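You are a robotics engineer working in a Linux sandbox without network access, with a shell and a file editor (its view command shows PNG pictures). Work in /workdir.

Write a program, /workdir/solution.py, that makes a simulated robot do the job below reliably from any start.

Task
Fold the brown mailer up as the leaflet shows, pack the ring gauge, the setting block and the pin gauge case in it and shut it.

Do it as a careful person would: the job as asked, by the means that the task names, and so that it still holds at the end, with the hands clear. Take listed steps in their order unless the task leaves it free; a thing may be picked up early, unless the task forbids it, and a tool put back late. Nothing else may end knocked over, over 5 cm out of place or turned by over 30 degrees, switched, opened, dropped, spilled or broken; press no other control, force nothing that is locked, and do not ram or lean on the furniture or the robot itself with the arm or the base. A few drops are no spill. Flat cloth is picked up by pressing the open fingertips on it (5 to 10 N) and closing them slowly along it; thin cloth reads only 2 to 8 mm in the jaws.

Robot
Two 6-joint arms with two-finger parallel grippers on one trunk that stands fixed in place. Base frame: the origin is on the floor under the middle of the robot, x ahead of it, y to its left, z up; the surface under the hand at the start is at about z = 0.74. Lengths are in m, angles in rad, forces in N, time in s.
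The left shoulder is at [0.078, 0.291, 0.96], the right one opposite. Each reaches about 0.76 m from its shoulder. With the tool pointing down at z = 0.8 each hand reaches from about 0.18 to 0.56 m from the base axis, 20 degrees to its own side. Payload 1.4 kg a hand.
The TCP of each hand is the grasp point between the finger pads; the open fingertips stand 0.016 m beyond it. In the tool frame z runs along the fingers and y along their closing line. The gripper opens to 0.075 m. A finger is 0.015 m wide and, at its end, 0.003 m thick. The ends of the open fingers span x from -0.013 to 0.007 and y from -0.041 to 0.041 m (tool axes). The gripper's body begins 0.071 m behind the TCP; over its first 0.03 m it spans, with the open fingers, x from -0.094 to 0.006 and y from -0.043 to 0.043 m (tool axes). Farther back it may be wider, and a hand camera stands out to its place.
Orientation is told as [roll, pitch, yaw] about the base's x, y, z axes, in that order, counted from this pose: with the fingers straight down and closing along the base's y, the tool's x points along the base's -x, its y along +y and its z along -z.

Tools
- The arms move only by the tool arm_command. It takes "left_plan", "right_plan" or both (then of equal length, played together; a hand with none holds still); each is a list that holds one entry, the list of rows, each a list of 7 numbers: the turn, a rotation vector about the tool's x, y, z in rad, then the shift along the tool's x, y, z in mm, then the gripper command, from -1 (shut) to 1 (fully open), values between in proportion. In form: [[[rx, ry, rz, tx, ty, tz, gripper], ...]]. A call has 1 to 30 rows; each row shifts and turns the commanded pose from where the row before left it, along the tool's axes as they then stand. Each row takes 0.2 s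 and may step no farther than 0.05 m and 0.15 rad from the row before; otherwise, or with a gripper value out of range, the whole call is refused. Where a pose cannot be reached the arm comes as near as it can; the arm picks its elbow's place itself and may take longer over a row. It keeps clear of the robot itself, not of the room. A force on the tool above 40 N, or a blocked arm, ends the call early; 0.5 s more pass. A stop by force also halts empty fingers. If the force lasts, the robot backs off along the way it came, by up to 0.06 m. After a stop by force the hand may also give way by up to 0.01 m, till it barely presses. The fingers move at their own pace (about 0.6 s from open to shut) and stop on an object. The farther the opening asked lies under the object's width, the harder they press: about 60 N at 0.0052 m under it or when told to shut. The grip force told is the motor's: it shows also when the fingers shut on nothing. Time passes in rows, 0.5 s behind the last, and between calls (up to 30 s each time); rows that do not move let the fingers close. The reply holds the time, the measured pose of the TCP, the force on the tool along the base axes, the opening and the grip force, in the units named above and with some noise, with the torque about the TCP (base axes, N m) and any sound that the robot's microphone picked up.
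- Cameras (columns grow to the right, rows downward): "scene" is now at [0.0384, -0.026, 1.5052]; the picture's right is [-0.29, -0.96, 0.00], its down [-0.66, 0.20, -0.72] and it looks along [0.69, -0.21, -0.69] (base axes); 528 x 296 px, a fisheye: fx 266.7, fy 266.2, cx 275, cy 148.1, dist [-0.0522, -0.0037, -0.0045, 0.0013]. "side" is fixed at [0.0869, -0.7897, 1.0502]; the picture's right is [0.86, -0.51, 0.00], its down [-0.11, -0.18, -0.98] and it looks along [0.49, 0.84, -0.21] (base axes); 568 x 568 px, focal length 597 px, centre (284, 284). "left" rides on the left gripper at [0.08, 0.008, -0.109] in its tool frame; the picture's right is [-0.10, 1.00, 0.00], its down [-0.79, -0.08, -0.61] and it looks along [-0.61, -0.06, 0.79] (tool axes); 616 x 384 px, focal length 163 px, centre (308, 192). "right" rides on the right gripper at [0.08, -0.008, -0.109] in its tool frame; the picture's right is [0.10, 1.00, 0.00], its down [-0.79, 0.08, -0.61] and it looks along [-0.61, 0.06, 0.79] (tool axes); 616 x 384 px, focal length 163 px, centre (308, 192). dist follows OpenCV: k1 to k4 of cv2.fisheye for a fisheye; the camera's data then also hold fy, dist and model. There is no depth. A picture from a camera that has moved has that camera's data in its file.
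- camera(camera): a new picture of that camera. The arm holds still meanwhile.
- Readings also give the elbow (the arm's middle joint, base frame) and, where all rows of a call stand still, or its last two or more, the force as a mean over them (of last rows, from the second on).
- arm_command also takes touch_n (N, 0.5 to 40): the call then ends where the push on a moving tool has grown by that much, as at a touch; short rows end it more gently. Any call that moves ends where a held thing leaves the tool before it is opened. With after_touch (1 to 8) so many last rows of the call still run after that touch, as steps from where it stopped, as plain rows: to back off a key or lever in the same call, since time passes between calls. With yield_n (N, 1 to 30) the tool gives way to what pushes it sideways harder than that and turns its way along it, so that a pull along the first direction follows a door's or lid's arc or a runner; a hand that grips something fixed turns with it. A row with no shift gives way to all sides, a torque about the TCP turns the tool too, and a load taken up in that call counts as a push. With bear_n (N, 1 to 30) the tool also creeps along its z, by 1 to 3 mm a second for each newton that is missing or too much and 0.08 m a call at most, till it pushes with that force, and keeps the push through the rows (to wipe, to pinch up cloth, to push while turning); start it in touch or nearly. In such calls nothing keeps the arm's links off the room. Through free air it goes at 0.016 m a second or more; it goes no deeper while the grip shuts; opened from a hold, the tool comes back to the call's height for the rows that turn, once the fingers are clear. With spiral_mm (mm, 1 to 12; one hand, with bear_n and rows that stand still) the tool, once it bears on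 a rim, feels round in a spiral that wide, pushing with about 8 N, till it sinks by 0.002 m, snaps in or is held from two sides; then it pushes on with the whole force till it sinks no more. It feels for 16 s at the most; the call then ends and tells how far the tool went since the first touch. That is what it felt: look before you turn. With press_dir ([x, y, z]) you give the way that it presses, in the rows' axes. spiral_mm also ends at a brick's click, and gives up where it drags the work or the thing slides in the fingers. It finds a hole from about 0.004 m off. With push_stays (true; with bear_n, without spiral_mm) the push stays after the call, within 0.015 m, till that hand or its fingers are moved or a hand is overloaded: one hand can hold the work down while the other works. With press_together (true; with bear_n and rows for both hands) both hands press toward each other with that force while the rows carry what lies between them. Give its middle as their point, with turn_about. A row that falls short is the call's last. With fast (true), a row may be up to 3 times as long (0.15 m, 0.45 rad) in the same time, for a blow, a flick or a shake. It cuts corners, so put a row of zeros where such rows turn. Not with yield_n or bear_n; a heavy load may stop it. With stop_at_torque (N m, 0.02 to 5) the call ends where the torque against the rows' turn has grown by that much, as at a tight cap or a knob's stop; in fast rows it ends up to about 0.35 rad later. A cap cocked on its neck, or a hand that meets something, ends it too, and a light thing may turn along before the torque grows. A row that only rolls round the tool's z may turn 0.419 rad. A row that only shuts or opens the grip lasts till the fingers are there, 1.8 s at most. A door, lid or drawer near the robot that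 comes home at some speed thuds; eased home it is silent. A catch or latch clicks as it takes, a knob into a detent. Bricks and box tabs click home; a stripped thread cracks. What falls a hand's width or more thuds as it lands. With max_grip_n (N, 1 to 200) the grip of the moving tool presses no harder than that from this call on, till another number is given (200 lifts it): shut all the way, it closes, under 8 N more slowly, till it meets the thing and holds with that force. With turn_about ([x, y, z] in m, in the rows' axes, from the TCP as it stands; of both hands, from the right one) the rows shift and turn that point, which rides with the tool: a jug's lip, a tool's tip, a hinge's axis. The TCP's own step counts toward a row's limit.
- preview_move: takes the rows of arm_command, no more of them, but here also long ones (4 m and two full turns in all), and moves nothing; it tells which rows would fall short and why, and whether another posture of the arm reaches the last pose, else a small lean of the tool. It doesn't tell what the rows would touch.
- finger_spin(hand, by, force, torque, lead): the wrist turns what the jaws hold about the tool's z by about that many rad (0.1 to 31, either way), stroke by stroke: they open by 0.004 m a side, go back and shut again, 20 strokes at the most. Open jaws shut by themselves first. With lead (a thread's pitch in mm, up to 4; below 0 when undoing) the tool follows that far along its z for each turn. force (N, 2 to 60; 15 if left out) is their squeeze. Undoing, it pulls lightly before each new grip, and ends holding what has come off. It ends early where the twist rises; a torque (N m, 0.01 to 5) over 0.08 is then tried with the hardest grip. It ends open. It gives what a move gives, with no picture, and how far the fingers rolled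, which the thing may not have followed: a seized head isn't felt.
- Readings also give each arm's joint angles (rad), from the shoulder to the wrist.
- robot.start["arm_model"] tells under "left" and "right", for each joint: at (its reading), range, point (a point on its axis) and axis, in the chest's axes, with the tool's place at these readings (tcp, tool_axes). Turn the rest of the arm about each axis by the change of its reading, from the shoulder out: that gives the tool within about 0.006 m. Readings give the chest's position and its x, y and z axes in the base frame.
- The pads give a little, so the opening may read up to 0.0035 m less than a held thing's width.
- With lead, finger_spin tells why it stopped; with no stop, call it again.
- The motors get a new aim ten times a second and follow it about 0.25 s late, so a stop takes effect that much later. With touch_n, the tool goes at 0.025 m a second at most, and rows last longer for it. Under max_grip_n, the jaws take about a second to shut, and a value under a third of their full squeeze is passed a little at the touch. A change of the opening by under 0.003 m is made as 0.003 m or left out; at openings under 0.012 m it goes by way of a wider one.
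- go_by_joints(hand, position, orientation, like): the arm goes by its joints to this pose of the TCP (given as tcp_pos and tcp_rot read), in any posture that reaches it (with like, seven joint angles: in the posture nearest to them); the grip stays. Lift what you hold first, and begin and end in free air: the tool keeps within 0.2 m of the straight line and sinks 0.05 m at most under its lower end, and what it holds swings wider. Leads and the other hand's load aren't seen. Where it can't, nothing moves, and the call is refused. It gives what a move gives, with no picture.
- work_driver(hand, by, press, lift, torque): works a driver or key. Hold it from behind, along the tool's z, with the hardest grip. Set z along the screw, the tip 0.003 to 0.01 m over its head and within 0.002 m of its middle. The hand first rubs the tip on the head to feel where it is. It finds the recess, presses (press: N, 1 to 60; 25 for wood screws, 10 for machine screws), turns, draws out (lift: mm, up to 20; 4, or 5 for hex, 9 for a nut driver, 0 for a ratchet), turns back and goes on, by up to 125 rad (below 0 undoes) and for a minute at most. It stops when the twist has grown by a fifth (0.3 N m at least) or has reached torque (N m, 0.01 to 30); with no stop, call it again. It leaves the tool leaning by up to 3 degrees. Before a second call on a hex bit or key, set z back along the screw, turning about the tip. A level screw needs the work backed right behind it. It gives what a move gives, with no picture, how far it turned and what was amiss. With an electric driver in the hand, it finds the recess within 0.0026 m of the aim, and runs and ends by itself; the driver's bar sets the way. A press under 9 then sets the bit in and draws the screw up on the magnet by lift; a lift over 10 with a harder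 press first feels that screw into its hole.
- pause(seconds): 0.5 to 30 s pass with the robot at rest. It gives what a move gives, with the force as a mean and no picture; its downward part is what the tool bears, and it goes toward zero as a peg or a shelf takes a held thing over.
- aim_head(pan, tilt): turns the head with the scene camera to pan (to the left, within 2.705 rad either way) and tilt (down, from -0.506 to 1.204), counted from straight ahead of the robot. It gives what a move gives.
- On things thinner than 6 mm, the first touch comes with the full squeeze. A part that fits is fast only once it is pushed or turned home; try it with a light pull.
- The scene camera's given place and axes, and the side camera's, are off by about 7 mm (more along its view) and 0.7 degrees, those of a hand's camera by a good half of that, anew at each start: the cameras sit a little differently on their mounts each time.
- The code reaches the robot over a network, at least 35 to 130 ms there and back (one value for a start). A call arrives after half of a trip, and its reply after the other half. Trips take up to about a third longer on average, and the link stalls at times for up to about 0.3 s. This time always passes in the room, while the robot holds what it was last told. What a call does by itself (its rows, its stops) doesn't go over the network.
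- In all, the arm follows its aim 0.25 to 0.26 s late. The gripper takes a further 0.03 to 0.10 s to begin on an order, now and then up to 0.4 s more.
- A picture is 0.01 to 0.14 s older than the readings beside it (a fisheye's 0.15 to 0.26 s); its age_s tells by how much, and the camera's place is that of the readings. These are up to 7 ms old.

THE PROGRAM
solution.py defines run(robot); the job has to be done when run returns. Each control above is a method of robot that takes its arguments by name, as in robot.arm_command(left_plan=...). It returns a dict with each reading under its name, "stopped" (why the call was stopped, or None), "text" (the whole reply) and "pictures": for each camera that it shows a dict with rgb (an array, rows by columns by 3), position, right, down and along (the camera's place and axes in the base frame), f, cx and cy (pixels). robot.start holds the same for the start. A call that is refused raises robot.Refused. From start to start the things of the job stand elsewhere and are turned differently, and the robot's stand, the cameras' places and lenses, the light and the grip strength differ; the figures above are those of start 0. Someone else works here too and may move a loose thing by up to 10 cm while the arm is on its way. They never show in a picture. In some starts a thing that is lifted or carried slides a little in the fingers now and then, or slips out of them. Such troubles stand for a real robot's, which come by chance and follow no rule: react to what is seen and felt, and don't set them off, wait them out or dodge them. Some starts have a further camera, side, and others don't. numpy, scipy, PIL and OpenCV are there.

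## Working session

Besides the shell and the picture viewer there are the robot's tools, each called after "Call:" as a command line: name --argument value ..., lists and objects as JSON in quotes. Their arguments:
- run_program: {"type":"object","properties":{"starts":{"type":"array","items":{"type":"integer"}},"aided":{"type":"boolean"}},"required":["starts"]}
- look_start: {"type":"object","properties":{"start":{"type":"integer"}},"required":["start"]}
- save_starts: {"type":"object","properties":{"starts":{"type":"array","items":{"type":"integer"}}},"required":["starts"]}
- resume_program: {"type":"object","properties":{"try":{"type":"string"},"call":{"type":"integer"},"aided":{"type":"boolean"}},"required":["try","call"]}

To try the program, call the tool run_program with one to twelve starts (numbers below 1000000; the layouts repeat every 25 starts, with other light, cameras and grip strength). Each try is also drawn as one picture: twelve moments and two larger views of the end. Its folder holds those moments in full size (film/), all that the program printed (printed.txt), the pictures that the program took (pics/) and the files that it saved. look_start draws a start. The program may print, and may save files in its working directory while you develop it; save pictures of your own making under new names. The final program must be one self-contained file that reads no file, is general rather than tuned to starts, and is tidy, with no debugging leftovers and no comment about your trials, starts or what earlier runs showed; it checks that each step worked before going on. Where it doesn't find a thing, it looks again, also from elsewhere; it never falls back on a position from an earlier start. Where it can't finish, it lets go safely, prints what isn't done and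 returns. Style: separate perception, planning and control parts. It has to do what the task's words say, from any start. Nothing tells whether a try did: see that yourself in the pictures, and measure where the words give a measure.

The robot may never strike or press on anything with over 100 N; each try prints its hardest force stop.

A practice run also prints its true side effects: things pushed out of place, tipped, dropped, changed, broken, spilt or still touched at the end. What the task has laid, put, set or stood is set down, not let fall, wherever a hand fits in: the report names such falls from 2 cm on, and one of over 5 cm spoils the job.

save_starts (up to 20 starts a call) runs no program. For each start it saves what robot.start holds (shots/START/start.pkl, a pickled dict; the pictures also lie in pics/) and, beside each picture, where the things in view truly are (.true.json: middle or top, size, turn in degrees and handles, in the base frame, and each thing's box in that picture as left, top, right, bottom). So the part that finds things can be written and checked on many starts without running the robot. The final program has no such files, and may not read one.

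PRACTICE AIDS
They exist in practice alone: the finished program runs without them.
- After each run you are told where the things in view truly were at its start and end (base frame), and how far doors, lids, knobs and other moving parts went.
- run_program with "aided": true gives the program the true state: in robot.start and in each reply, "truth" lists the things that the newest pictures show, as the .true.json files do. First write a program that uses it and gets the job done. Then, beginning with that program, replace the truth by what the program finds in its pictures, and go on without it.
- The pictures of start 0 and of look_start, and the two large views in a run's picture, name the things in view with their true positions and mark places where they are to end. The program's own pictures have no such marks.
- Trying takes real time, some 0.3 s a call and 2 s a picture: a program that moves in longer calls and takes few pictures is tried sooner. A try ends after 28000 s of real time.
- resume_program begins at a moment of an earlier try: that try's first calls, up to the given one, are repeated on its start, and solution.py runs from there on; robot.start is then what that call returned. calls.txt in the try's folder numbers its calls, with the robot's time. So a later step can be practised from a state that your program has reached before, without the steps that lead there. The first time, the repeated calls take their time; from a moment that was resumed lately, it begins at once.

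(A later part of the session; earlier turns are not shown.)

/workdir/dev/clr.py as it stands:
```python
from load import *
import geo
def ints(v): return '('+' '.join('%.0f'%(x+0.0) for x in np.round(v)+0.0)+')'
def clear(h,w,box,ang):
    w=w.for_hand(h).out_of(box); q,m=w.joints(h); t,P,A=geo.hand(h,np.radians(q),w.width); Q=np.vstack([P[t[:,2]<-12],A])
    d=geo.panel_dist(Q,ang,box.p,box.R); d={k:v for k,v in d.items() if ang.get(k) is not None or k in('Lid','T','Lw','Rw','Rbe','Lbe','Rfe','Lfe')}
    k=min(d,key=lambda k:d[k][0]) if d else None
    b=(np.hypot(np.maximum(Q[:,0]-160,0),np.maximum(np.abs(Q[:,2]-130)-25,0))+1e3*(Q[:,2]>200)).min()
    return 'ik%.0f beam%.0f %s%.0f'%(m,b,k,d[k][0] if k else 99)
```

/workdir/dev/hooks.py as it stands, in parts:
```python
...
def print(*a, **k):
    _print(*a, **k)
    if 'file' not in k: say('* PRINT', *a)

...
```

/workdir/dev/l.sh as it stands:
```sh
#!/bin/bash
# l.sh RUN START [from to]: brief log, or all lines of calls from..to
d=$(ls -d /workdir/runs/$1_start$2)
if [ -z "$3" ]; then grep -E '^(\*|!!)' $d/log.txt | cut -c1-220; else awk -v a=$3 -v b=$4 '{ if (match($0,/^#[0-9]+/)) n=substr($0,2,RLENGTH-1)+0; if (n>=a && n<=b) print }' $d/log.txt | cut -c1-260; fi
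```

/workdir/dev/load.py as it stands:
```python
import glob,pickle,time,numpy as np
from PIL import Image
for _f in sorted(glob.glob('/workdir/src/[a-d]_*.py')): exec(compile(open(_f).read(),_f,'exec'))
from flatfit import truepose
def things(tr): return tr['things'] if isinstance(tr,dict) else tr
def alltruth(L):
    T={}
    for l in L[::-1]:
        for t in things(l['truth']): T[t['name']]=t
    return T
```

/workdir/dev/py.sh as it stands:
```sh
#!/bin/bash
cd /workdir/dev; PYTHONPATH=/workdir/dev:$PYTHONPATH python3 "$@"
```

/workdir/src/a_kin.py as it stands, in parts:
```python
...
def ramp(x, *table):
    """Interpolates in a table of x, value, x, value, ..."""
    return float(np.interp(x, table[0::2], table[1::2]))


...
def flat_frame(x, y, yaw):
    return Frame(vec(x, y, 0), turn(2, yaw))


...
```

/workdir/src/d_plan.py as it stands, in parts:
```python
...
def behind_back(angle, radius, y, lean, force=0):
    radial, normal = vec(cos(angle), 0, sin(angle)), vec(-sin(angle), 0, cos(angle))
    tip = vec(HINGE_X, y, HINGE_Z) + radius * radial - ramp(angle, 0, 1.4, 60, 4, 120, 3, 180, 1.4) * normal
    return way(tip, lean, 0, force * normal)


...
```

```bash
cd /workdir; dev/l.sh 092 0 125 136; dev/l.sh 092 0 243 282; dev/l.sh 092 2 221 290
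```

```text
#126 | r9 (-10 -187 12) e(-3 0 -3) F(0 0 1) w64
#127 | r7 (-10 -187 7) e(-5 -1 -3) F(0 -2 20) w64
#128 | l16 (159 205 39) e(0 0 1) F(-1 1 2) w0   >> Lw=25
#129 | l9 (159 70 39) e(2 7 0) F(2 4 -1) w0   >> B=27 Rfe=1 Ro=2 Rt=-1 Ri=1 Lw=42 box=(341 -1 0)t1
#130 | l30 (49 30 166) e(10 6 -1) F(6 3 1) w0   >> B=97 Rt=9 Ri=8 Lw=24 Rbe=-3 Lid=1 box=(341 -10 1)t19
#131 | l12 (-31 30 138) e(-1 0 -3) F(2 1 0) w0   >> B=112 Ro=0 Rt=-1 Ri=1 Rbe=-1 Lid=4 box=(305 3 11)
#132 | l17 (149 70 100) e(0 0 2) F(-2 0 0) w0   >> B=51 Lid=1
#133 | l20 (0 240 120) e(-2 -1 0) F(2 0 0) w70
* look #136 2s box (305 3 11) err(25 5 -1) B=69/51? Lid=0/1?
* == raise the front wall (resume at 136; 208 s real)
#244 | r20 (151 -132 109) e(-1 0 -4) F(5 -1 0) w0   >> B=62 Rw=0
#245 | r14 (53 -132 141) e(0 0 -4) F(5 0 -1) w0   >> Lt=0 Rfe=92 Lid=4 Rw=8 box=(372 -2 2)
#246 | r12 (108 -132 133) e(1 -1 -3) F(-6 0 0) w0   >> Lt=-1 Lid=1 Rw=2
#247 | r17 (0 -240 120) e(-1 0 -1) F(3 0 0) w70
#248 | r10 (-112 -60 52) e(-2 -3 -3) F(-1 -1 3) w0
#249 | r9 (-62 -60 56) e(-2 0 -2) F(-5 -1 2) w0   >> F=92 B=84 box=(372 -2 3)
#250 | r6 (-86 -60 56) e(-1 -1 -1) F(2 1 0) w0   >> F=79
#251 | r9 (0 -240 120) e(1 1 -3) F(-4 1 -1) w70
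#252 | r18 (-5 -98 80) e(1 0 -2) F(-3 -2 1) w40
#253 | r5 (3 -98 24) e(-2 -3 -4) F(0 0 0) w40
#254 | r4 (3 -98 24) e(-3 -4 -5) F(-1 0 1) w12
#255 | r7 (3 -98 24) e(-3 -4 -5) F(-1 -1 3) w3   >> Rfe=89 Rbe=89
#256 | r8 (3 -98 10) e(-6 -2 -5) F(-1 0 16) w3   >> F=86 Rfe=90 Rbe=90
#257 | r4 (3 -98 10) e(-6 -2 -5) F(-1 0 16) w3
#258 | l10 (-11 188 57) e(0 -4 2) F(0 1 -2) w64   >> box=(372 -3 3)
#259 | l7 (0 240 120) e(-1 0 1) F(-2 -1 0) w70   >> B=92 box=(372 -2 3)
* look #262 5s box (372 -2 3) err(1 -2 -1) F=84/86 B=93/92
* == bend the lid out of the way (resume at 262; 505 s real)
#263 | l15 (20 142 125) e(-1 0 -5) F(-2 2 0) w0
#264 | l12 (110 142 125) e(6 5 4) F(-4 1 1) w0   >> Lw=-32 Lid=-3 box=(377 -2 0)
#265 | l8 (30 142 125) e(-2 3 -1) F(2 -1 -2) w0   >> Lw=2
#266 | l15 (0 240 120) e(-1 -2 -2) F(-4 -1 -1) w70   >> Rw=1
#267 | l18 (20 60 140) e(0 0 -3) F(-1 4 0) w0   >> Lid=2
#268 | l14 (130 60 140) e(8 3 7) F(-2 1 1) w0   >> B=70 Rfe=89 Lid=-2 box=(384 -1 -3)
#269 | l10 (30 60 140) e(-1 0 -3) F(2 -2 -1) w0
#270 | l18 (0 240 120) e(-1 -1 -1) F(-4 -1 0) w70
* look #273 2s box (384 -1 -3) err(4 0 0) B=92/70 Lid=-40/-2? Lw=-38/2?
* == lock the left side wall (resume at 273; 541 s real)
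#274 | l13 (-12 240 14) e(-5 -2 -2) F(0 0 1) w44
#275 | l14 (-12 232 6) e(-5 -2 -2) F(-3 8 5) w45
#276 | l23 (-12 166 85) e(-5 2 -5) F(3 3 -1) w44   >> Lo=21 Lt=36 Li=12 box=(383 -2 -2)
#277 | l12 (-12 236 63) e(1 -3 0) F(0 -1 -1) w44   >> Lo=7 Lt=15 Li=1
#278 | l12 (0 280 120) e(-1 -2 -1) F(-2 -1 0) w71
* look #281 2s box (383 -2 -2) err(2 4 -1) Lid=-40/-2 Lw=-38/2? Lt=14/15 Li=16/1
#282 | l14 (-8 235 28) e(-3 0 -2) F(0 0 2) w46
#222 | r20 (151 -132 109) e(-1 -1 -5) F(2 -1 -1) w0   >> B=64
#223 | r14 (53 -132 141) e(-1 -1 -5) F(4 -1 -1) w0   >> Lid=4 Rw=10
#224 | r12 (108 -132 133) e(0 -3 -3) F(-5 2 1) w0   >> Lid=1 Rw=2 box=(376 1 1)
#225 | r17 (0 -240 120) e(-2 -2 -2) F(4 0 0) w70   >> box=(377 1 1)
#226 | r10 (-112 -60 52) e(-4 -4 -5) F(0 -2 2) w0
#227 | r9 (-62 -60 56) e(-1 0 0) F(-1 0 1) w0   >> F=92 B=84
#228 | r6 (-86 -60 56) e(-2 -2 -2) F(0 -2 0) w0   >> F=80
#229 | r9 (0 -240 120) e(-2 -3 -2) F(-3 2 -1) w70
#230 | r18 (-5 -98 80) e(-1 -1 -2) F(0 0 0) w40
#231 | r5 (3 -98 24) e(-4 -4 -4) F(-2 1 2) w40
#232 | r4 (3 -98 24) e(-5 -4 -6) F(0 0 0) w12
#233 | r7 (3 -98 24) e(-5 -4 -6) F(-1 1 2) w2   >> Rfe=90 Rbe=91
#234 | r8 (3 -98 10) e(-5 -1 -4) F(-3 0 16) w3   >> F=91 B=92 Rfe=95 Rbe=95
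#235 | r4 (3 -98 10) e(-5 -1 -4) F(-3 -1 17) w3
#236 | l10 (-10 187 57) e(2 -4 3) F(2 0 -2) w64
#237 | l7 (0 240 120) e(1 0 4) F(2 0 -1) w70
* look #240 2s box (377 1 1) err(-1 1 0) F=88/91 B=91/92 Rw=-8/2
* == bend the lid out of the way (resume at 240; 467 s real)
#241 | l15 (20 142 125) e(0 0 -1) F(-2 3 1) w0
#242 | l12 (110 142 125) e(7 6 4) F(-4 2 0) w0   >> Rfe=94 Rbe=94 Lw=-35 Lid=-3 box=(382 2 -2)
#243 | l8 (30 142 125) e(1 5 2) F(2 -1 0) w0   >> Lw=2
#244 | l15 (0 240 120) e(0 1 -1) F(-4 0 0) w70
#245 | l18 (20 60 140) e(1 0 0) F(-1 3 1) w0   >> Lid=1
#246 | l14 (130 60 140) e(-4 -4 -4) F(-5 0 2) w0   >> F=92 Rfe=92 Lid=-41 box=(391 3 -6)
#247 | l10 (30 60 140) e(0 2 -1) F(2 -2 -1) w0   >> Rfe=93 Lid=-18
#248 | l18 (0 240 120) e(-1 1 -1) F(-3 -1 -1) w70   >> Ri=0
* look #251 5s box (391 3 -6) err(-2 1 0) Lid=-20/-18? Lw=-3/2
* == lock the left side wall (resume at 251; 505 s real)
#252 | l13 (-12 240 14) e(-2 0 -3) F(1 0 2) w45
#253 | l14 (-12 232 6) e(-3 3 0) F(1 8 7) w46
#254 | l22 (-12 166 85) e(-7 -2 1) F(-3 2 2) w45   >> Lt=17 Li=72 box=(389 2 -5)
#255 | l12 (-12 236 63) e(2 -1 0) F(-1 -1 -1) w45   >> Lt=4 Li=27
#256 | l12 (0 280 120) e(0 -1 -1) F(-3 -1 0) w71
* look #259 2s box (389 2 -5) err(-2 1 0) Lt=4/4 Li=24/27
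#260 | l15 (-2 268 18) e(1 0 0) F(-5 -2 1) w0
#261 | l3 (-2 230 16) e(-1 0 0) F(0 1 0) w0   >> Li=28
#262 | l26 (-2 111 103) e(-2 1 -3) F(-2 2 1) w72   >> Lo=85 Lt=11 Li=51 Lw=1
#263 | l15 (-2 94 42) e(-1 4 -2) F(0 0 3) w72   >> F=91 B=91 Lfe=94 Lo=90 Lt=21 Li=116 Lbe=94
#264 | l7 (10 84 20) e(0 -3 0) F(-2 0 2) w72   >> Lfe=93 Lo=89 Lt=15 Li=113 Lbe=90
#265 | l22 (10 100 18) e(1 -12 -2) F(0 -10 -3) w54   >> Lfe=90 Lo=88 Lt=-2 Li=136 Rfe=92 Rbe=93 box=(387 8 -4)
#266 | l4 (12 104 21) e(-3 -11 -6) F(-1 -10 -4) w54   >> box=(385 13 -4)
#267 | l7 (38 110 28) e(-30 -13 -9) F(2 -10 6) w53 a(-3 7 1)   >> Lt=-3 Li=138 Rfe=93 Rbe=94 Ro=1 box=(385 16 -3)t3
#268 | l8 (38 110 17) e(-32 -12 -2) F(-2 -8 28) w50 a(-2 7 0)   >> Lo=89 Li=141 box=(386 16 -3)t3
#269 | l13 (38 110 17) e(-32 -11 -2) F(-2 -7 28) w50 a(-2 7 0)   >> Lt=-2 Li=140
#270 | l2 (38 110 17) e(-33 -11 -3) F(-2 -6 31) w50 a(-2 7 0)
#271 | l2 (38 110 17) e(-35 -10 -4) F(-3 -7 32) w50 a(-2 8 0)
#272 | l2 (38 110 17) e(-36 -9 -7) F(-2 -7 32) w50 a(-2 8 0)   >> Lt=-1
#273 | l2 (38 110 17) e(-37 -9 -8) F(-2 -6 35) w50 a(-2 8 0)
#274 | l2 (38 110 17) e(-37 -9 -8) F(-2 -8 36) w50 a(-2 8 0)
#275 | l2 (38 110 17) e(-37 -9 -9) F(-1 -8 38) w50 a(-2 8 0)
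#276 | l2 (38 110 17) e(-33 -13 1) F(1 0 4) w50 a(-3 7 1)   >> Lt=1 Li=137 box=(386 15 -3)t3
!! #276 ['stopped in row 2 (left hand): the force on the tool passed its limit at 40 N (the readings are from after the stop); the commanded pose is n']
* PRINT Trying again: a move fell short: stopped in row 2 (left hand): the force on the tool passed its limit at 40 N (the readings are from after the stop); the commanded pose is now the measured one
#279 | l5 (6 97 19) e(-2 2 0) F(0 0 0) w62   >> Lo=87 Lt=8 Li=127 Rfe=92 Rbe=93 Ro=0 Lbe=89 box=(385 17 -2)t3
#280 | l10 (-16 96 120) e(-6 27 -22) F(4 3 -12) w64 a(5 2 4)   >> Lfe=89 Lo=83 Lt=3 Li=119 Rfe=87 Rbe=87 Ro=6 Rt=2 box=(376 59 7)t16
#281 | r7 (5 -48 31) e(-1 5 6) F(-2 -2 2) w14   >> Rfe=88 Rbe=88 Ro=5 box=(376 60 6)t17
#282 | r9 (-17 -59 120) e(0 0 2) F(0 0 -2) w15   >> Li=120 Rfe=93 Rbe=90 Ro=0 box=(366 39 3)t13
#283 | l12 (0 240 120) e(14 1 3) F(-2 -3 0) w72 a(-1 -2 4)   >> F=79 B=60 Lo=67 Lt=-2 Li=108 Lbe=93 Lw=-2 Lid=-42 Rw=-2 box=(369 212 -60)t22
#284 | r11 (0 -240 120) e(-12 102 -1) F(1 0 -2) w40 a(5 3 -35)   >> B=61 Lo=62 Lt=-3 Li=110 Lbe=88 Lid=-18 T=-1 box=(355 214 -65)t24
!! #284 ['stopped in row 5 (left hand): the held thing left the tool; the commanded pose is now the measured one']
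#287 | r7 (0 -240 120) e(0 0 -1) F(-4 0 0) w70   >> Rfe=92 Rbe=49
* look #290 3s box (355 214 -65) err(-4 -99 58) F=92/79 B=92/61 Lo=17/62 Lt=-83/-3 Li=81/110 Rbe=94/49
```

```bash
cd /workdir; ls runs | tr '\n' ' '; echo; grep -l "click" runs/*/log.txt runs/*/printed.txt 2>/dev/null | tr '\n' ' '; ls dev/old
```

```text
003_start2 004_start2 005_start2 005_start3 006_start2 007_start2 008_start2 009_start2 010_start2 011_start2 012_start2 013_start2 014_start2 015_start2 016_start2 017_start2 018_start2 019_start2 020_start2 021_start2 022_start2 023_start2 024_start2 025_start2 026_start2 027_start2 028_start2 029_start2 030_start2 031_start2 032_start2 033_start2 034_start2 035_start2 036_start2 037_start2 038_start2 039_start2 040_start2 041_start2 042_start2 043_start2 044_start2 045_start2 046_start2 047_start2 048_start2 049_start2 050_start2 051_start2 052_start2 053_start2 054_start2 055_start2 056_start2 057_start2 058_start2 059_start2 060_start2 061_start2 062_start2 063_start2 064_start2 065_start2 066_start2 067_start2 068_start2 069_start2 070_start2 071_start2 072_start2 073_start2 074_start2 075_start0 075_start1 075_start11 075_start13 075_start14 075_start17 075_start18 075_start19 075_start2 075_start24 075_start5 075_start7 076_start0 076_start18 076_start2 077_start0 077_start18 077_start2 078_start0 079_start0 080_start0 081_start0 082_start0 083_start0 084_start0 085_start0 086_start0 087_start0 088_start0 089_start0 090_start0 091_start0 092_start0 092_start2 
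runs/065_start2/log.txt runs/066_start2/log.txt runs/069_start2/log.txt ctl0.py
ctl1.py
d_control.py
dry.py
exp1.py
exp10.py
exp11.py
exp12.py
exp13.py
exp14.py
exp15.py
exp16.py
exp17.py
exp18.py
exp19.py
exp2.py
exp20.py
exp21.py
exp22.py
exp23.py
exp24.py
exp25.py
exp26.py
exp3.py
exp4.py
exp5.py
exp6.py
exp7.py
exp8.py
exp9.py
exp_cal.py
exp_ear.py
exp_flap.py
exp_walls.py
hooks.py
lib2.py
s2.py
s_.py
```

```bash
cd /workdir; for r in 060 061 062 063 064 065 066 069; do echo "--- $r"; grep -hE "L[ti]=|R[ti]=|click" runs/${r}_start2/log.txt | cut -c1-200 | head -24; done | head -120
```

```text
--- 060
        box (374 4 -3) z0 t0 F=91 B=87 Lfe=90 Lbe=90 Lo=90 Lt=46 Li=126 Rfe=92 Rbe=92 Rt=1
        box (374 5 -3) z1 t0 F=91 B=87 Lfe=90 Lo=90 Lt=50 Li=123 Rfe=92 Rbe=92 Rt=1 Lbe=90
        box (375 4 -4) z1 t0 F=91 B=87 Lfe=90 Lo=90 Lt=53 Li=122 Rfe=92 Rbe=93 Rt=1 Lbe=90
        box (376 4 -4) z1 t0 F=91 B=87 Lfe=90 Lo=90 Lt=52 Li=122 Rfe=92 Rbe=93 Rt=1 Lbe=90
        box (375 4 -4) z1 t0 F=91 B=87 Lfe=90 Lo=90 Lt=55 Li=120 Rfe=92 Rbe=93 Rt=1 Lbe=90
        box (375 4 -4) z1 t0 F=91 B=87 Lfe=90 Lo=90 Lt=65 Li=111 Rfe=92 Rbe=93 Rt=1 Lbe=90
        box (375 4 -4) z1 t0 F=91 B=87 Lfe=90 Lo=90 Lt=69 Li=107 Rfe=92 Rbe=93 Rt=1 Lbe=90
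        box (375 4 -4) z1 t0 F=91 B=87 Lfe=90 Lo=90 Lt=70 Li=106 Rfe=92 Rbe=93 Rt=1 Lbe=90
        box (375 4 -4) z1 t0 F=91 B=87 Lfe=90 Lo=90 Lt=70 Li=105 Rfe=92 Rbe=93 Rt=1 Lbe=90
        box (375 4 -4) z1 t0 F=91 B=87 Lfe=90 Lo=90 Lt=70 Li=107 Rfe=92 Rbe=93 Rt=1 Lbe=90
        box (375 3 -4) z0 t0 F=91 B=87 Lfe=90 Lo=90 Lt=70 Li=110 Rfe=92 Rbe=93 Rt=1 Lbe=90
        box (375 3 -4) z1 t0 F=91 B=87 Lfe=90 Lo=90 Lt=70 Li=109 Rfe=92 Rbe=93 Rt=1 Lbe=90
        box (376 4 -4) z1 t0 F=91 B=87 Lfe=90 Lo=90 Lt=60 Li=112 Rfe=92 Rbe=93 Rt=1 Lbe=90
        box (376 4 -4) z1 t0 F=91 B=87 Lfe=90 Lo=89 Lt=56 Li=108 Rfe=92 Rbe=93 Rt=1 Lbe=90
--- 061
        box (374 5 -3) z0 t0 F=91 B=87 Lfe=90 Lbe=89 Lo=89 Lt=86 Li=73 Rfe=92 Rbe=92 Rt=1
        box (374 5 -3) z0 t0 F=91 B=87 Lfe=90 Lo=89 Lt=87 Li=79 Rfe=92 Rbe=92 Rt=1 Lbe=90
        box (374 5 -3) z0 t0 F=91 B=87 Lfe=90 Lo=89 Lt=87 Li=79 Rfe=90 Rbe=91 Rt=1 Lbe=90
        box (374 5 -3) z0 t0 F=91 B=87 Lfe=90 Lo=89 Lt=87 Li=79 Rfe=89 Rbe=89 Rt=1 Lbe=90
        box (374 5 -3) z0 t0 F=91 B=87 Lfe=90 Lo=89 Lt=87 Li=80 Rfe=89 Rbe=89 Rt=1 Lbe=90
        box (374 5 -3) z0 t0 F=91 B=87 Lfe=90 Lo=89 Lt=87 Li=80 Rfe=88 Rbe=89 Rt=1 Lbe=90
        box (374 5 -3) z0 t0 F=91 B=87 Lfe=90 Lo=89 Lt=87 Li=80 Rfe=88 Rbe=89 Rt=1
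--- 062
        box (374 4 -3) z0 t0 F=91 B=87 Lfe=90 Lo=90 Lt=46 Li=126 Rfe=92 Rbe=92 Rt=1
        box (374 5 -3) z1 t0 F=91 B=87 Lfe=90 Lo=90 Lt=50 Li=123 Rfe=92 Rbe=92 Rt=1
        box (380 4 -5) z2 t1 F=91 B=87 Lfe=90 Lo=90 Lt=51 Li=123 Rfe=94 Rbe=94 Rt=1
        box (380 4 -5) z2 t1 F=91 B=87 Lfe=90 Lo=90 Lt=54 Li=122 Rfe=94 Rbe=94 Rt=1
        box (382 2 -6) z1 t0 F=91 B=87 Lfe=90 Lo=90 Lt=57 Li=122 Rfe=94 Rbe=95 Rt=1
        box (381 1 -7) z1 t0 F=91 B=87 Lfe=90 Lo=90 Lt=60 Li=119 Rfe=95 Rbe=96 Rt=1
        box (381 1 -7) z1 t0 F=91 B=87 Lfe=90 Lo=90 Lt=63 Li=117 Rfe=95 Rbe=96 Rt=1
        box (381 1 -7) z1 t0 F=91 B=87 Lfe=90 Lo=90 Lt=66 Li=114 Rfe=95 Rbe=96 Rt=1
        box (381 1 -7) z1 t0 F=91 B=87 Lfe=90 Lo=90 Lt=68 Li=112 Rfe=95 Rbe=96 Rt=1
        box (381 1 -7) z1 t0 F=91 B=87 Lfe=90 Lo=90 Lt=69 Li=111 Rfe=95 Rbe=96 Rt=1
        box (381 1 -7) z1 t0 F=91 B=87 Lfe=90 Lo=89 Lt=74 Li=94 Rfe=95 Rbe=96 Rt=1
        box (380 2 -6) z1 t0 F=91 B=87 Lfe=90 Lo=90 Lt=60 Li=110 Rfe=94 Rbe=95 Rt=1 Lw=2
        box (380 2 -6) z1 t0 F=91 B=87 Lfe=90 Lo=89 Lt=56 Li=105 Rfe=94 Rbe=95 Rt=1 Lw=2
--- 063
--- 064
--- 065
        box (374 4 -3) z0 t0 F=91 B=87 Lfe=90 Lo=90 Lt=46 Li=126 Rfe=92 Rbe=92 Rt=1
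        box (374 4 -3) z1 t0 F=91 B=87 Lfe=90 Lo=90 Lt=38 Li=127 Rfe=92 Rbe=92 Rt=1
        box (374 4 -3) z0 t0 F=91 B=87 Lfe=90 Lo=90 Lt=35 Li=130 Rfe=92 Rbe=92 Rt=1 Lw=2
        box (374 4 -3) z0 t0 F=91 B=87 Lfe=90 Lo=90 Lt=39 Li=126 Rfe=92 Rbe=92 Rt=1 Lw=2
        box (374 4 -3) z0 t0 F=91 B=87 Lfe=90 Lo=90 Lt=44 Li=122 Rfe=92 Rbe=92 Rt=1 Lw=2
        box (374 4 -3) z0 t0 F=91 B=87 Lfe=90 Lo=90 Lt=70 Li=110 Rfe=92 Rbe=92 Rt=1 Lw=2
   !! #174 ['heard: click, click', 'stops so far: 1, the hardest at 40 N', 'stopped in row 3 (left hand): the force on the tool passed its limit at 40 N (the readings are from after the ']
        box (376 5 -3) z1 t0 F=91 B=87 Lfe=90 Lo=90 Lt=93 Li=86 Rfe=92 Rbe=92 Rt=1 Lw=2
        box (376 4 -3) z1 t0 F=91 B=87 Lfe=90 Lo=90 Lt=93 Li=86 Rfe=92 Rbe=92 Rt=1 Lw=2
--- 066
        box (374 4 -3) z0 t0 F=91 B=87 Lfe=90 Lo=90 Lt=70 Li=110 Lw=2 Rfe=92 Rbe=92 Rt=1
        box (374 4 -3) z0 t0 F=91 B=87 Lfe=90 Lo=90 Lt=70 Li=110 Rfe=92 Rbe=92 Rt=1 Lw=2
   !! #175 ['heard: click, click']
        box (374 4 -3) z0 t0 F=91 B=87 Lfe=90 Lo=90 Lt=93 Li=87 Rfe=92 Rbe=92 Rt=1 Lw=2
        box (374 4 -3) z0 t0 F=91 Lfe=90 Lo=90 Lt=92 Li=87 Rfe=92 Rbe=93 Rt=1 Lw=2
        box (374 4 -3) z0 t0 F=91 B=87 Lfe=90 Lo=90 Lt=92 Li=87 Rfe=92 Rbe=93 Rt=1 Lw=2
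--- 069
        box (376 7 -3) z1 t0 F=91 Lfe=90 Lbe=90 Lo=90 Lt=93 Li=88 Rfe=90 Rbe=90 Ro=90 Rt=70 Ri=110
        box (376 6 -3) z1 t0 Lfe=90 Lo=90 Lt=93 Li=88 Rfe=90 Rbe=90 Ro=90 Rt=69 Ri=110 Lbe=90 Rw=1
        box (376 6 -3) z1 t0 F=91 Lfe=90 Lo=90 Lt=93 Li=88 Rfe=90 Rbe=90 Ro=90 Rt=70 Ri=109 Lbe=90
   !! #207 ['heard: click, click']
        box (376 6 -3) z0 t0 B=88 Lfe=90 Lo=90 Lt=93 Li=88 Rfe=90 Rbe=90 Ro=90 Rt=87 Ri=94 Lbe=90
        box (376 6 -3) z0 t0 B=88 Lfe=90 Lo=90 Lt=93 Li=88 Rfe=90 Rbe=90 Ro=90 Rt=87 Ri=93 Lbe=90
        box (376 6 -3) z0 t0 B=88 Lfe=90 Lo=90 Lt=93 Li=88 Rfe=90 Rbe=90 Ro=90 Rt=88 Ri=93 Lbe=90
        box (376 6 -3) z0 t0 B=88 Lfe=90 Lo=90 Lt=93 Li=88 Rfe=90 Rbe=90 Ro=90 Rt=88 Ri=92 Lbe=90
        box (376 6 -3) z0 t0 B=88 Lfe=90 Lo=90 Lt=93 Li=88 Rfe=90 Rbe=90 Ro=90 Rt=89 Ri=91 Lbe=90
        box (376 6 -3) z0 t0 B=88 Lfe=90 Lo=90 Lt=93 Li=88 Rfe=90 Rbe=90 Ro=90 Rt=90 Ri=90 Lbe=90
        box (376 4 -3) z1 t0 Lfe=90 Lo=90 Lt=92 Li=88 Rfe=90 Rbe=90 Ro=90 Rt=93 Ri=87 Lbe=90 Rw=1
        box (396 -8 -1) z0 t0 Lfe=90 Lo=90 Lt=91 Li=89 Rfe=90 Rbe=90 Ro=90 Rt=93 Ri=87 Lbe=90 Lw=2
        box (396 -8 -1) z0 t0 Lfe=90 Lo=90 Lt=91 Li=89 Rfe=90 Rbe=90 Ro=90 Rt=93 Ri=87 Rw=1 Lw=2
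```

View /workdir/runs/092_start0/film.png

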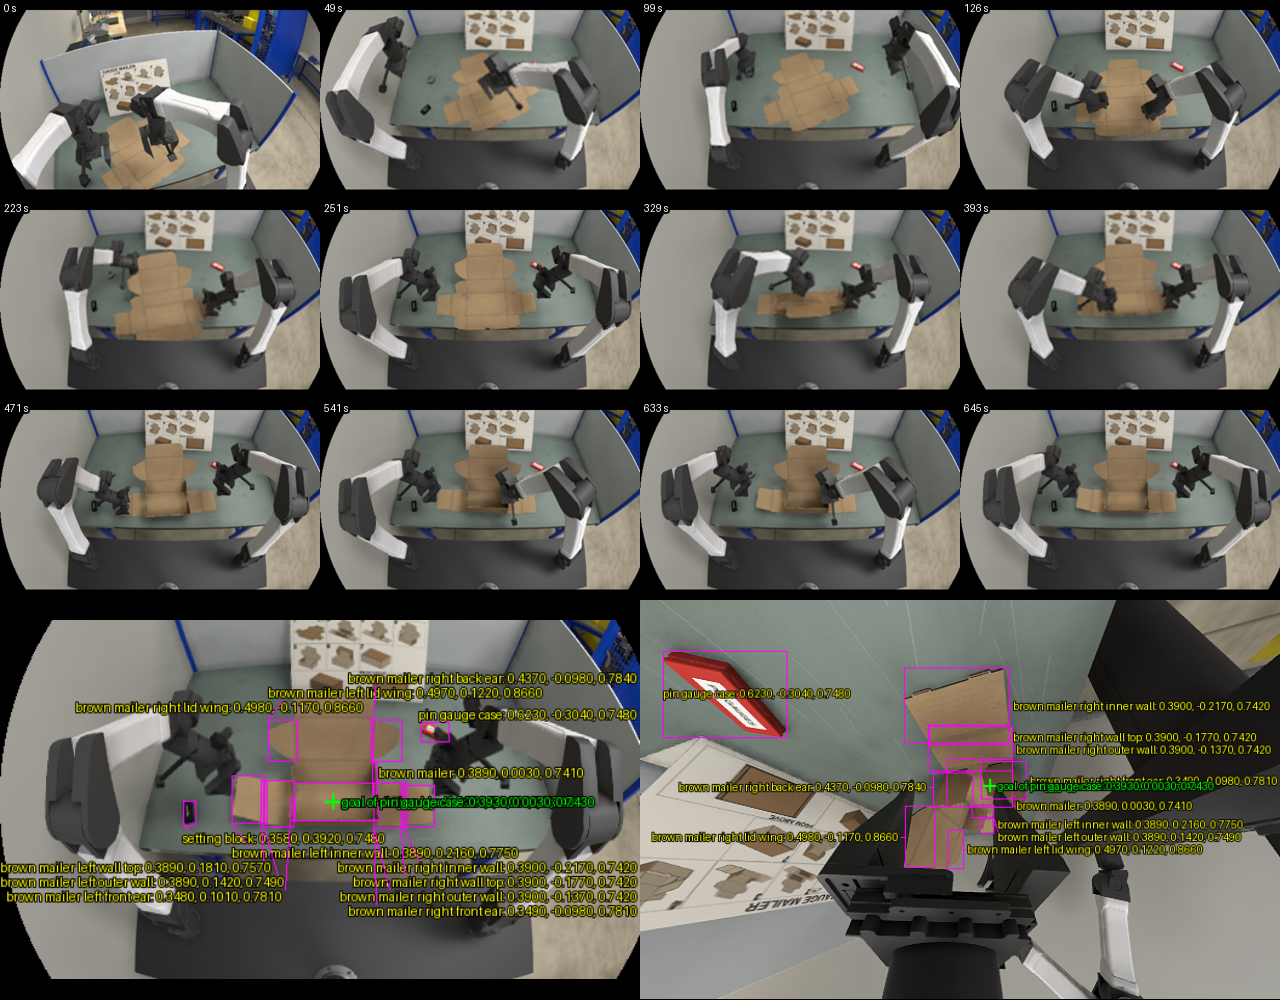

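```bash
cd /workdir; for s in 0 2 18; do grep -A14 "Lw=2[0-9]" runs/077_start$s/log.txt | grep -E "l30|l12|look" | tail -4 | cut -c1-170; done; sed -n 1,60p dev/geo.py
```

```text
* look #142 2s box (380 -1 1) err(-1 1 -1) B=55/60? Lid=-1/1?
* look #145 1s box (380 -1 1) err(3 0 0)
* look #149 1s box (398 0 1) err(4 1 -1)
* look #151 1s box (401 0 0) err(3 0 0)
* look #144 1s box (379 3 -2) err(-1 3 0)
#149 | l30 (43 30 165) e(3 0 -11) F(5 1 0) w0   >> B=99 Rfe=1 Rbe=-2 Ro=2 Rt=2 Ri=3 Lw=24 Lid=3 box=(379 2 -2)t7
* look #155 2s box (379 4 -2) err(-3 2 0) B=55/59? Lid=0/1?
* look #158 1s box (379 4 -2) err(-2 1 0)
* look #99 2s box (240 0 -1) err(0 0 0) Lw=28/26
* look #102 1s box (241 0 -1) err(1 1 0)
#108 | l30 (77 70 136) e(123 23 -122) F(0 0 1) w0   >> B=0 Lw=32 Lid=0 Rfe=1 box=(243 -8 -8)
* look #116 3s box (239 -8 -8) err(2 0 0) B=-1/0? Lid=1/0? Lw=28/26?
"""Development-only geometry: clearances and drawings (mm, base frame, z=0 table)."""
import numpy as np, cv2
from scipy.spatial import cKDTree, ConvexHull
from kin import *
def hullpts(V,ds=6):
    V=np.array(V,float); H=ConvexHull(V); out=[V]
    for t in H.simplices:
        a,b,c=V[t]; n=int(max(np.linalg.norm(b-a),np.linalg.norm(c-a),np.linalg.norm(c-b))/ds)+1
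        u,v=np.meshgrid(np.arange(n+1),np.arange(n+1)); m=u+v<=n
        out.append(a+np.outer(u[m]/n,b-a)+np.outer(v[m]/n,c-a))
    P=np.vstack(out); _,i=np.unique((P/(ds*0.7)).round(),axis=0,return_index=True)
    return np.vstack([V,P[i]])
def boxv(x,y,z): return [(a,b,c) for a in x for b in y for c in z]
def cyl(cx,r,z): return [(cx+r*np.cos(a),r*np.sin(a),c) for a in np.arange(10)*0.628 for c in z]
FING=[[(7,0,16),(7,3,16),(-7,0,16),(-7,3,16),(7,0,-18),(7,9,-18),(-35,0,-18),(-35,7,-18)],
      [(7,0,-18),(7,9,-18),(-35,0,-18),(-35,7,-18),(7,0,-55),(7,23,-55),(-45,0,-29),(-45,8,-29),(-60,0,-55),(-60,23,-55)],
      [(-45,0,-29),(-45,8,-29),(-70,0,-46),(-70,18,-46),(-92,0,-55),(-92,23,-55),(-92,0,-64),(-92,23,-64),(7,0,-64),(7,23,-64),(7,23,-55),(7,0,-55)]]
BODY=[boxv((6,-94),(-43,43),(-71,-88)),cyl(-44,29,(-88,-190)),boxv((-72,-94),(-15,15),(-88,-110)),boxv((-15,80),(-5,5),(-116,-126))]
CAM=[(80+a,b,-118+c) for a,c in [(17,3),(-3,17),(-17,-3),(3,-17)] for b in (-20,20)]
FP=np.vstack([hullpts(f,4) for f in FING]); BP=np.vstack([hullpts(b) for b in BODY+[CAM]])
SPH=np.array([(np.cos(a)*np.sin(b),np.sin(a)*np.sin(b),np.cos(b)) for b in np.linspace(0.2,2.94,7) for a in np.arange(10)*0.628])
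def arm_hulls(h,q):
    s=SIDE[h]; Z=Rz(-s*q[0]); o=np.array([60,300*s,220.]); P=lambda r,z:o+Z@[r*1000,0,z*1000]
    r,z=L0+L1*np.sin(q[1]),L1*np.cos(q[1]); E=P(r,z); r+=L2*np.sin(q[1]+q[2]-A2); z+=L2*np.cos(q[1]+q[2]-A2); J4=P(r,z)
    th=q[1]+q[2]+q[3]; W=P(r+L3*np.sin(th),z+L3*np.cos(th)); ax=Z@[np.cos(th),0,-np.sin(th)]
    return [np.vstack([a+ra*SPH,b+rb*SPH]) for a,b,ra,rb in [(o,E,40,40),(E+[0,0,40],J4,35,36),(J4,W-ax*45,36,32),(W,W-ax*45,30,32)]]
def hand(h,q,w,dense=True):
    p,R=fk(h,q); p=(p-[0,0,0.74])*1000
    if dense:
        tool=np.vstack([FP+[0,w/2,0],(FP+[0,w/2,0])*[1,-1,1],BP]); A=arm_hulls(h,q)
        arm=np.vstack([a[:70]*(1-u)+a[70:]*u for a in A[1:] for u in np.linspace(0,1,9 if a is A[1] else 4)])
        return tool,p+tool@R.T,arm
    Hs=[(np.array(f,float)+[0,w/2,0])*[1,s,1] for f in FING for s in (1,-1)]+[np.array(b,float) for b in BODY+[CAM]]
    return [p+v@R.T for v in Hs]+arm_hulls(h,q)[1:]
# panels: name: parent, hinge point, hinge axis, outline (flat)
def panels():
    T={'base':(None,None,None,[(-61.5,-103.3),(61.5,-103.3),(61.5,103.3),(-61.5,103.3)]),
       'F':('base',(-61.5,0),(0,1),[(-61.5,-100),(-61.5,100),(-134.5,100),(-134.5,-100)]),
       'B':('base',(61.5,0),(0,-1),[(61.5,-100),(134.6,-100),(134.6,100),(61.5,100)]),
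       'Lid':('B',(134.6,0),(0,-1),[(134.6,-92),(253.5,-92),(253.5,92),(134.6,92)]),
       'T':('Lid',(253.5,0),(0,-1),[(253.5,-88),(303,-88),(316,-83),(321,-70),(321,70),(316,83),(303,88),(253.5,88)])}
    for k,s in (('L',1),('R',-1)):
        m=lambda P,sx=1:[(x*sx,y*s) for x,y in P]; ear=[(63.5,100),(132,100),(131.5,136),(117,159.5),(67,159.5),(63.5,156)]
        T[k+'fe']=('F',(0,100*s),(s,0),m(ear,-1)); T[k+'be']=('B',(0,100*s),(s,0),m(ear))
        T[k+'o']=('base',(0,103.3*s),(s,0),m([(-63,103.3),(63,103.3),(63,176.3),(-63,176.3)]))
        T[k+'t']=(k+'o',(0,176.3*s),(s,0),m([(-60,176.3),(60,176.3),(60,183.1),(-60,183.1)]))
        T[k+'i']=(k+'t',(0,183.1*s),(s,0),m([(-59.5,183.1),(59.5,183.1),(55.5,254),(-55.5,254)]))
        T[k+'w']=('Lid',(0,92*s),(s,0),m([(136.5,92),(246,92),(223,157.5),(189,157.5),(165,142),(148,124),(140,111),(136.5,100)]))
    return T
PAN=panels()
def frames(ang):
    Fr={'base':(np.eye(3),np.zeros(3))}
    for n,(par,pt,ax,_) in PAN.items():
        if par is None: continue
        R0,t0=Fr[par]; R=Rot.from_rotvec(np.radians(ang.get(n,0))*np.array([*ax,0.])).as_matrix(); c=np.array([*pt,1.4])
        Fr[n]=(R0@R,t0+R0@(c-R@c))
    return Fr
def panel_dist(P,ang,o,B):
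    P=(P-o)@B; out={}
    for n,(R,t) in frames(ang).items():
```

```bash
cd /workdir; cat > /tmp/t.py <<'EOF'
from clr import *
for x in (249,335,380):
  box=flat_frame(x,0,0)
  for r0,y in ((150,70),(160,60),(165,45)):
    out=[]
    for a in (15,30,45,60,75,90,105,125):
        lean = (180, ramp(a, 55, 63, 120, 58, 150, 45), ramp(a, 0, 10, 60, 5, 90, 0))
        w=behind_back(a,r0,y,lean)
        out.append('%d:%s'%(a,clear('left',w,box,dict(B=max(a,27),Lw=26,Lbe=0))))
    print(x,r0,y,*out,sep=' | ')
EOF
dev/py.sh /tmp/t.py
```

```text
249 | 150 | 70 | 15:ik30 beam180 Lw-1 | 30:ik30 beam168 Lw-1 | 45:ik29 beam148 Lw-1 | 60:ik29 beam122 Lw-1 | 75:ik30 beam96 Lw-1 | 90:ik30 beam72 Lw-1 | 105:ik32 beam46 Lw1 | 125:ik24 beam20 Lw5
249 | 160 | 60 | 15:ik31 beam190 Lw-1 | 30:ik30 beam177 Lw-1 | 45:ik30 beam155 Lid-1 | 60:ik30 beam128 Lw-1 | 75:ik30 beam102 Lw-1 | 90:ik31 beam148 Lid-1 | 105:ik33 beam57 Lid-1 | 125:ik23 beam28 Lw3
249 | 165 | 45 | 15:ik32 beam195 Lid-1 | 30:ik31 beam181 T-1 | 45:ik31 beam159 Lid-1 | 60:ik31 beam131 Lw-1 | 75:ik32 beam114 Lw-1 | 90:ik32 beam148 Lid-1 | 105:ik35 beam105 Lid-1 | 125:ik23 beam32 Lid2
335 | 150 | 70 | 15:ik29 beam266 Lw-1 | 30:ik29 beam254 Lw-1 | 45:ik28 beam234 Lw-1 | 60:ik28 beam207 Lw-1 | 75:ik29 beam179 Lw-1 | 90:ik29 beam150 Lw-1 | 105:ik31 beam112 Lw1 | 125:ik35 beam62 Lw5
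335 | 160 | 60 | 15:ik30 beam276 Lw-1 | 30:ik29 beam263 Lw-1 | 45:ik29 beam241 Lid-1 | 60:ik29 beam213 Lw-1 | 75:ik29 beam184 Lw-1 | 90:ik30 beam234 Lid-1 | 105:ik31 beam129 Lid-1 | 125:ik36 beam62 Lw3
335 | 165 | 45 | 15:ik28 beam281 Lid-1 | 30:ik30 beam267 T-1 | 45:ik30 beam245 Lid-1 | 60:ik30 beam216 Lw-1 | 75:ik30 beam196 Lw-1 | 90:ik31 beam234 Lid-1 | 105:ik32 beam191 Lid-1 | 125:ik37 beam62 Lid2
380 | 150 | 70 | 15:ik13 beam311 Lw-1 | 30:ik17 beam299 Lw-1 | 45:ik25 beam279 Lw-1 | 60:ik28 beam252 Lw-1 | 75:ik28 beam224 Lw-1 | 90:ik29 beam193 Lw-1 | 105:ik30 beam155 Lw1 | 125:ik34 beam105 Lw5
380 | 160 | 60 | 15:ik8 beam321 Lw-1 | 30:ik13 beam308 Lw-1 | 45:ik21 beam286 Lid-1 | 60:ik29 beam258 Lw-1 | 75:ik29 beam228 Lw-1 | 90:ik29 beam278 Lid-1 | 105:ik31 beam172 Lid-1 | 125:ik35 beam102 Lw3
380 | 165 | 45 | 15:ik6 beam323 Lid-1 | 30:ik11 beam312 T-1 | 45:ik19 beam290 Lid-1 | 60:ik29 beam261 Lw-1 | 75:ik30 beam240 Lw-1 | 90:ik30 beam279 Lid-1 | 105:ik32 beam236 Lid-1 | 125:ik36 beam101 Lid2
```

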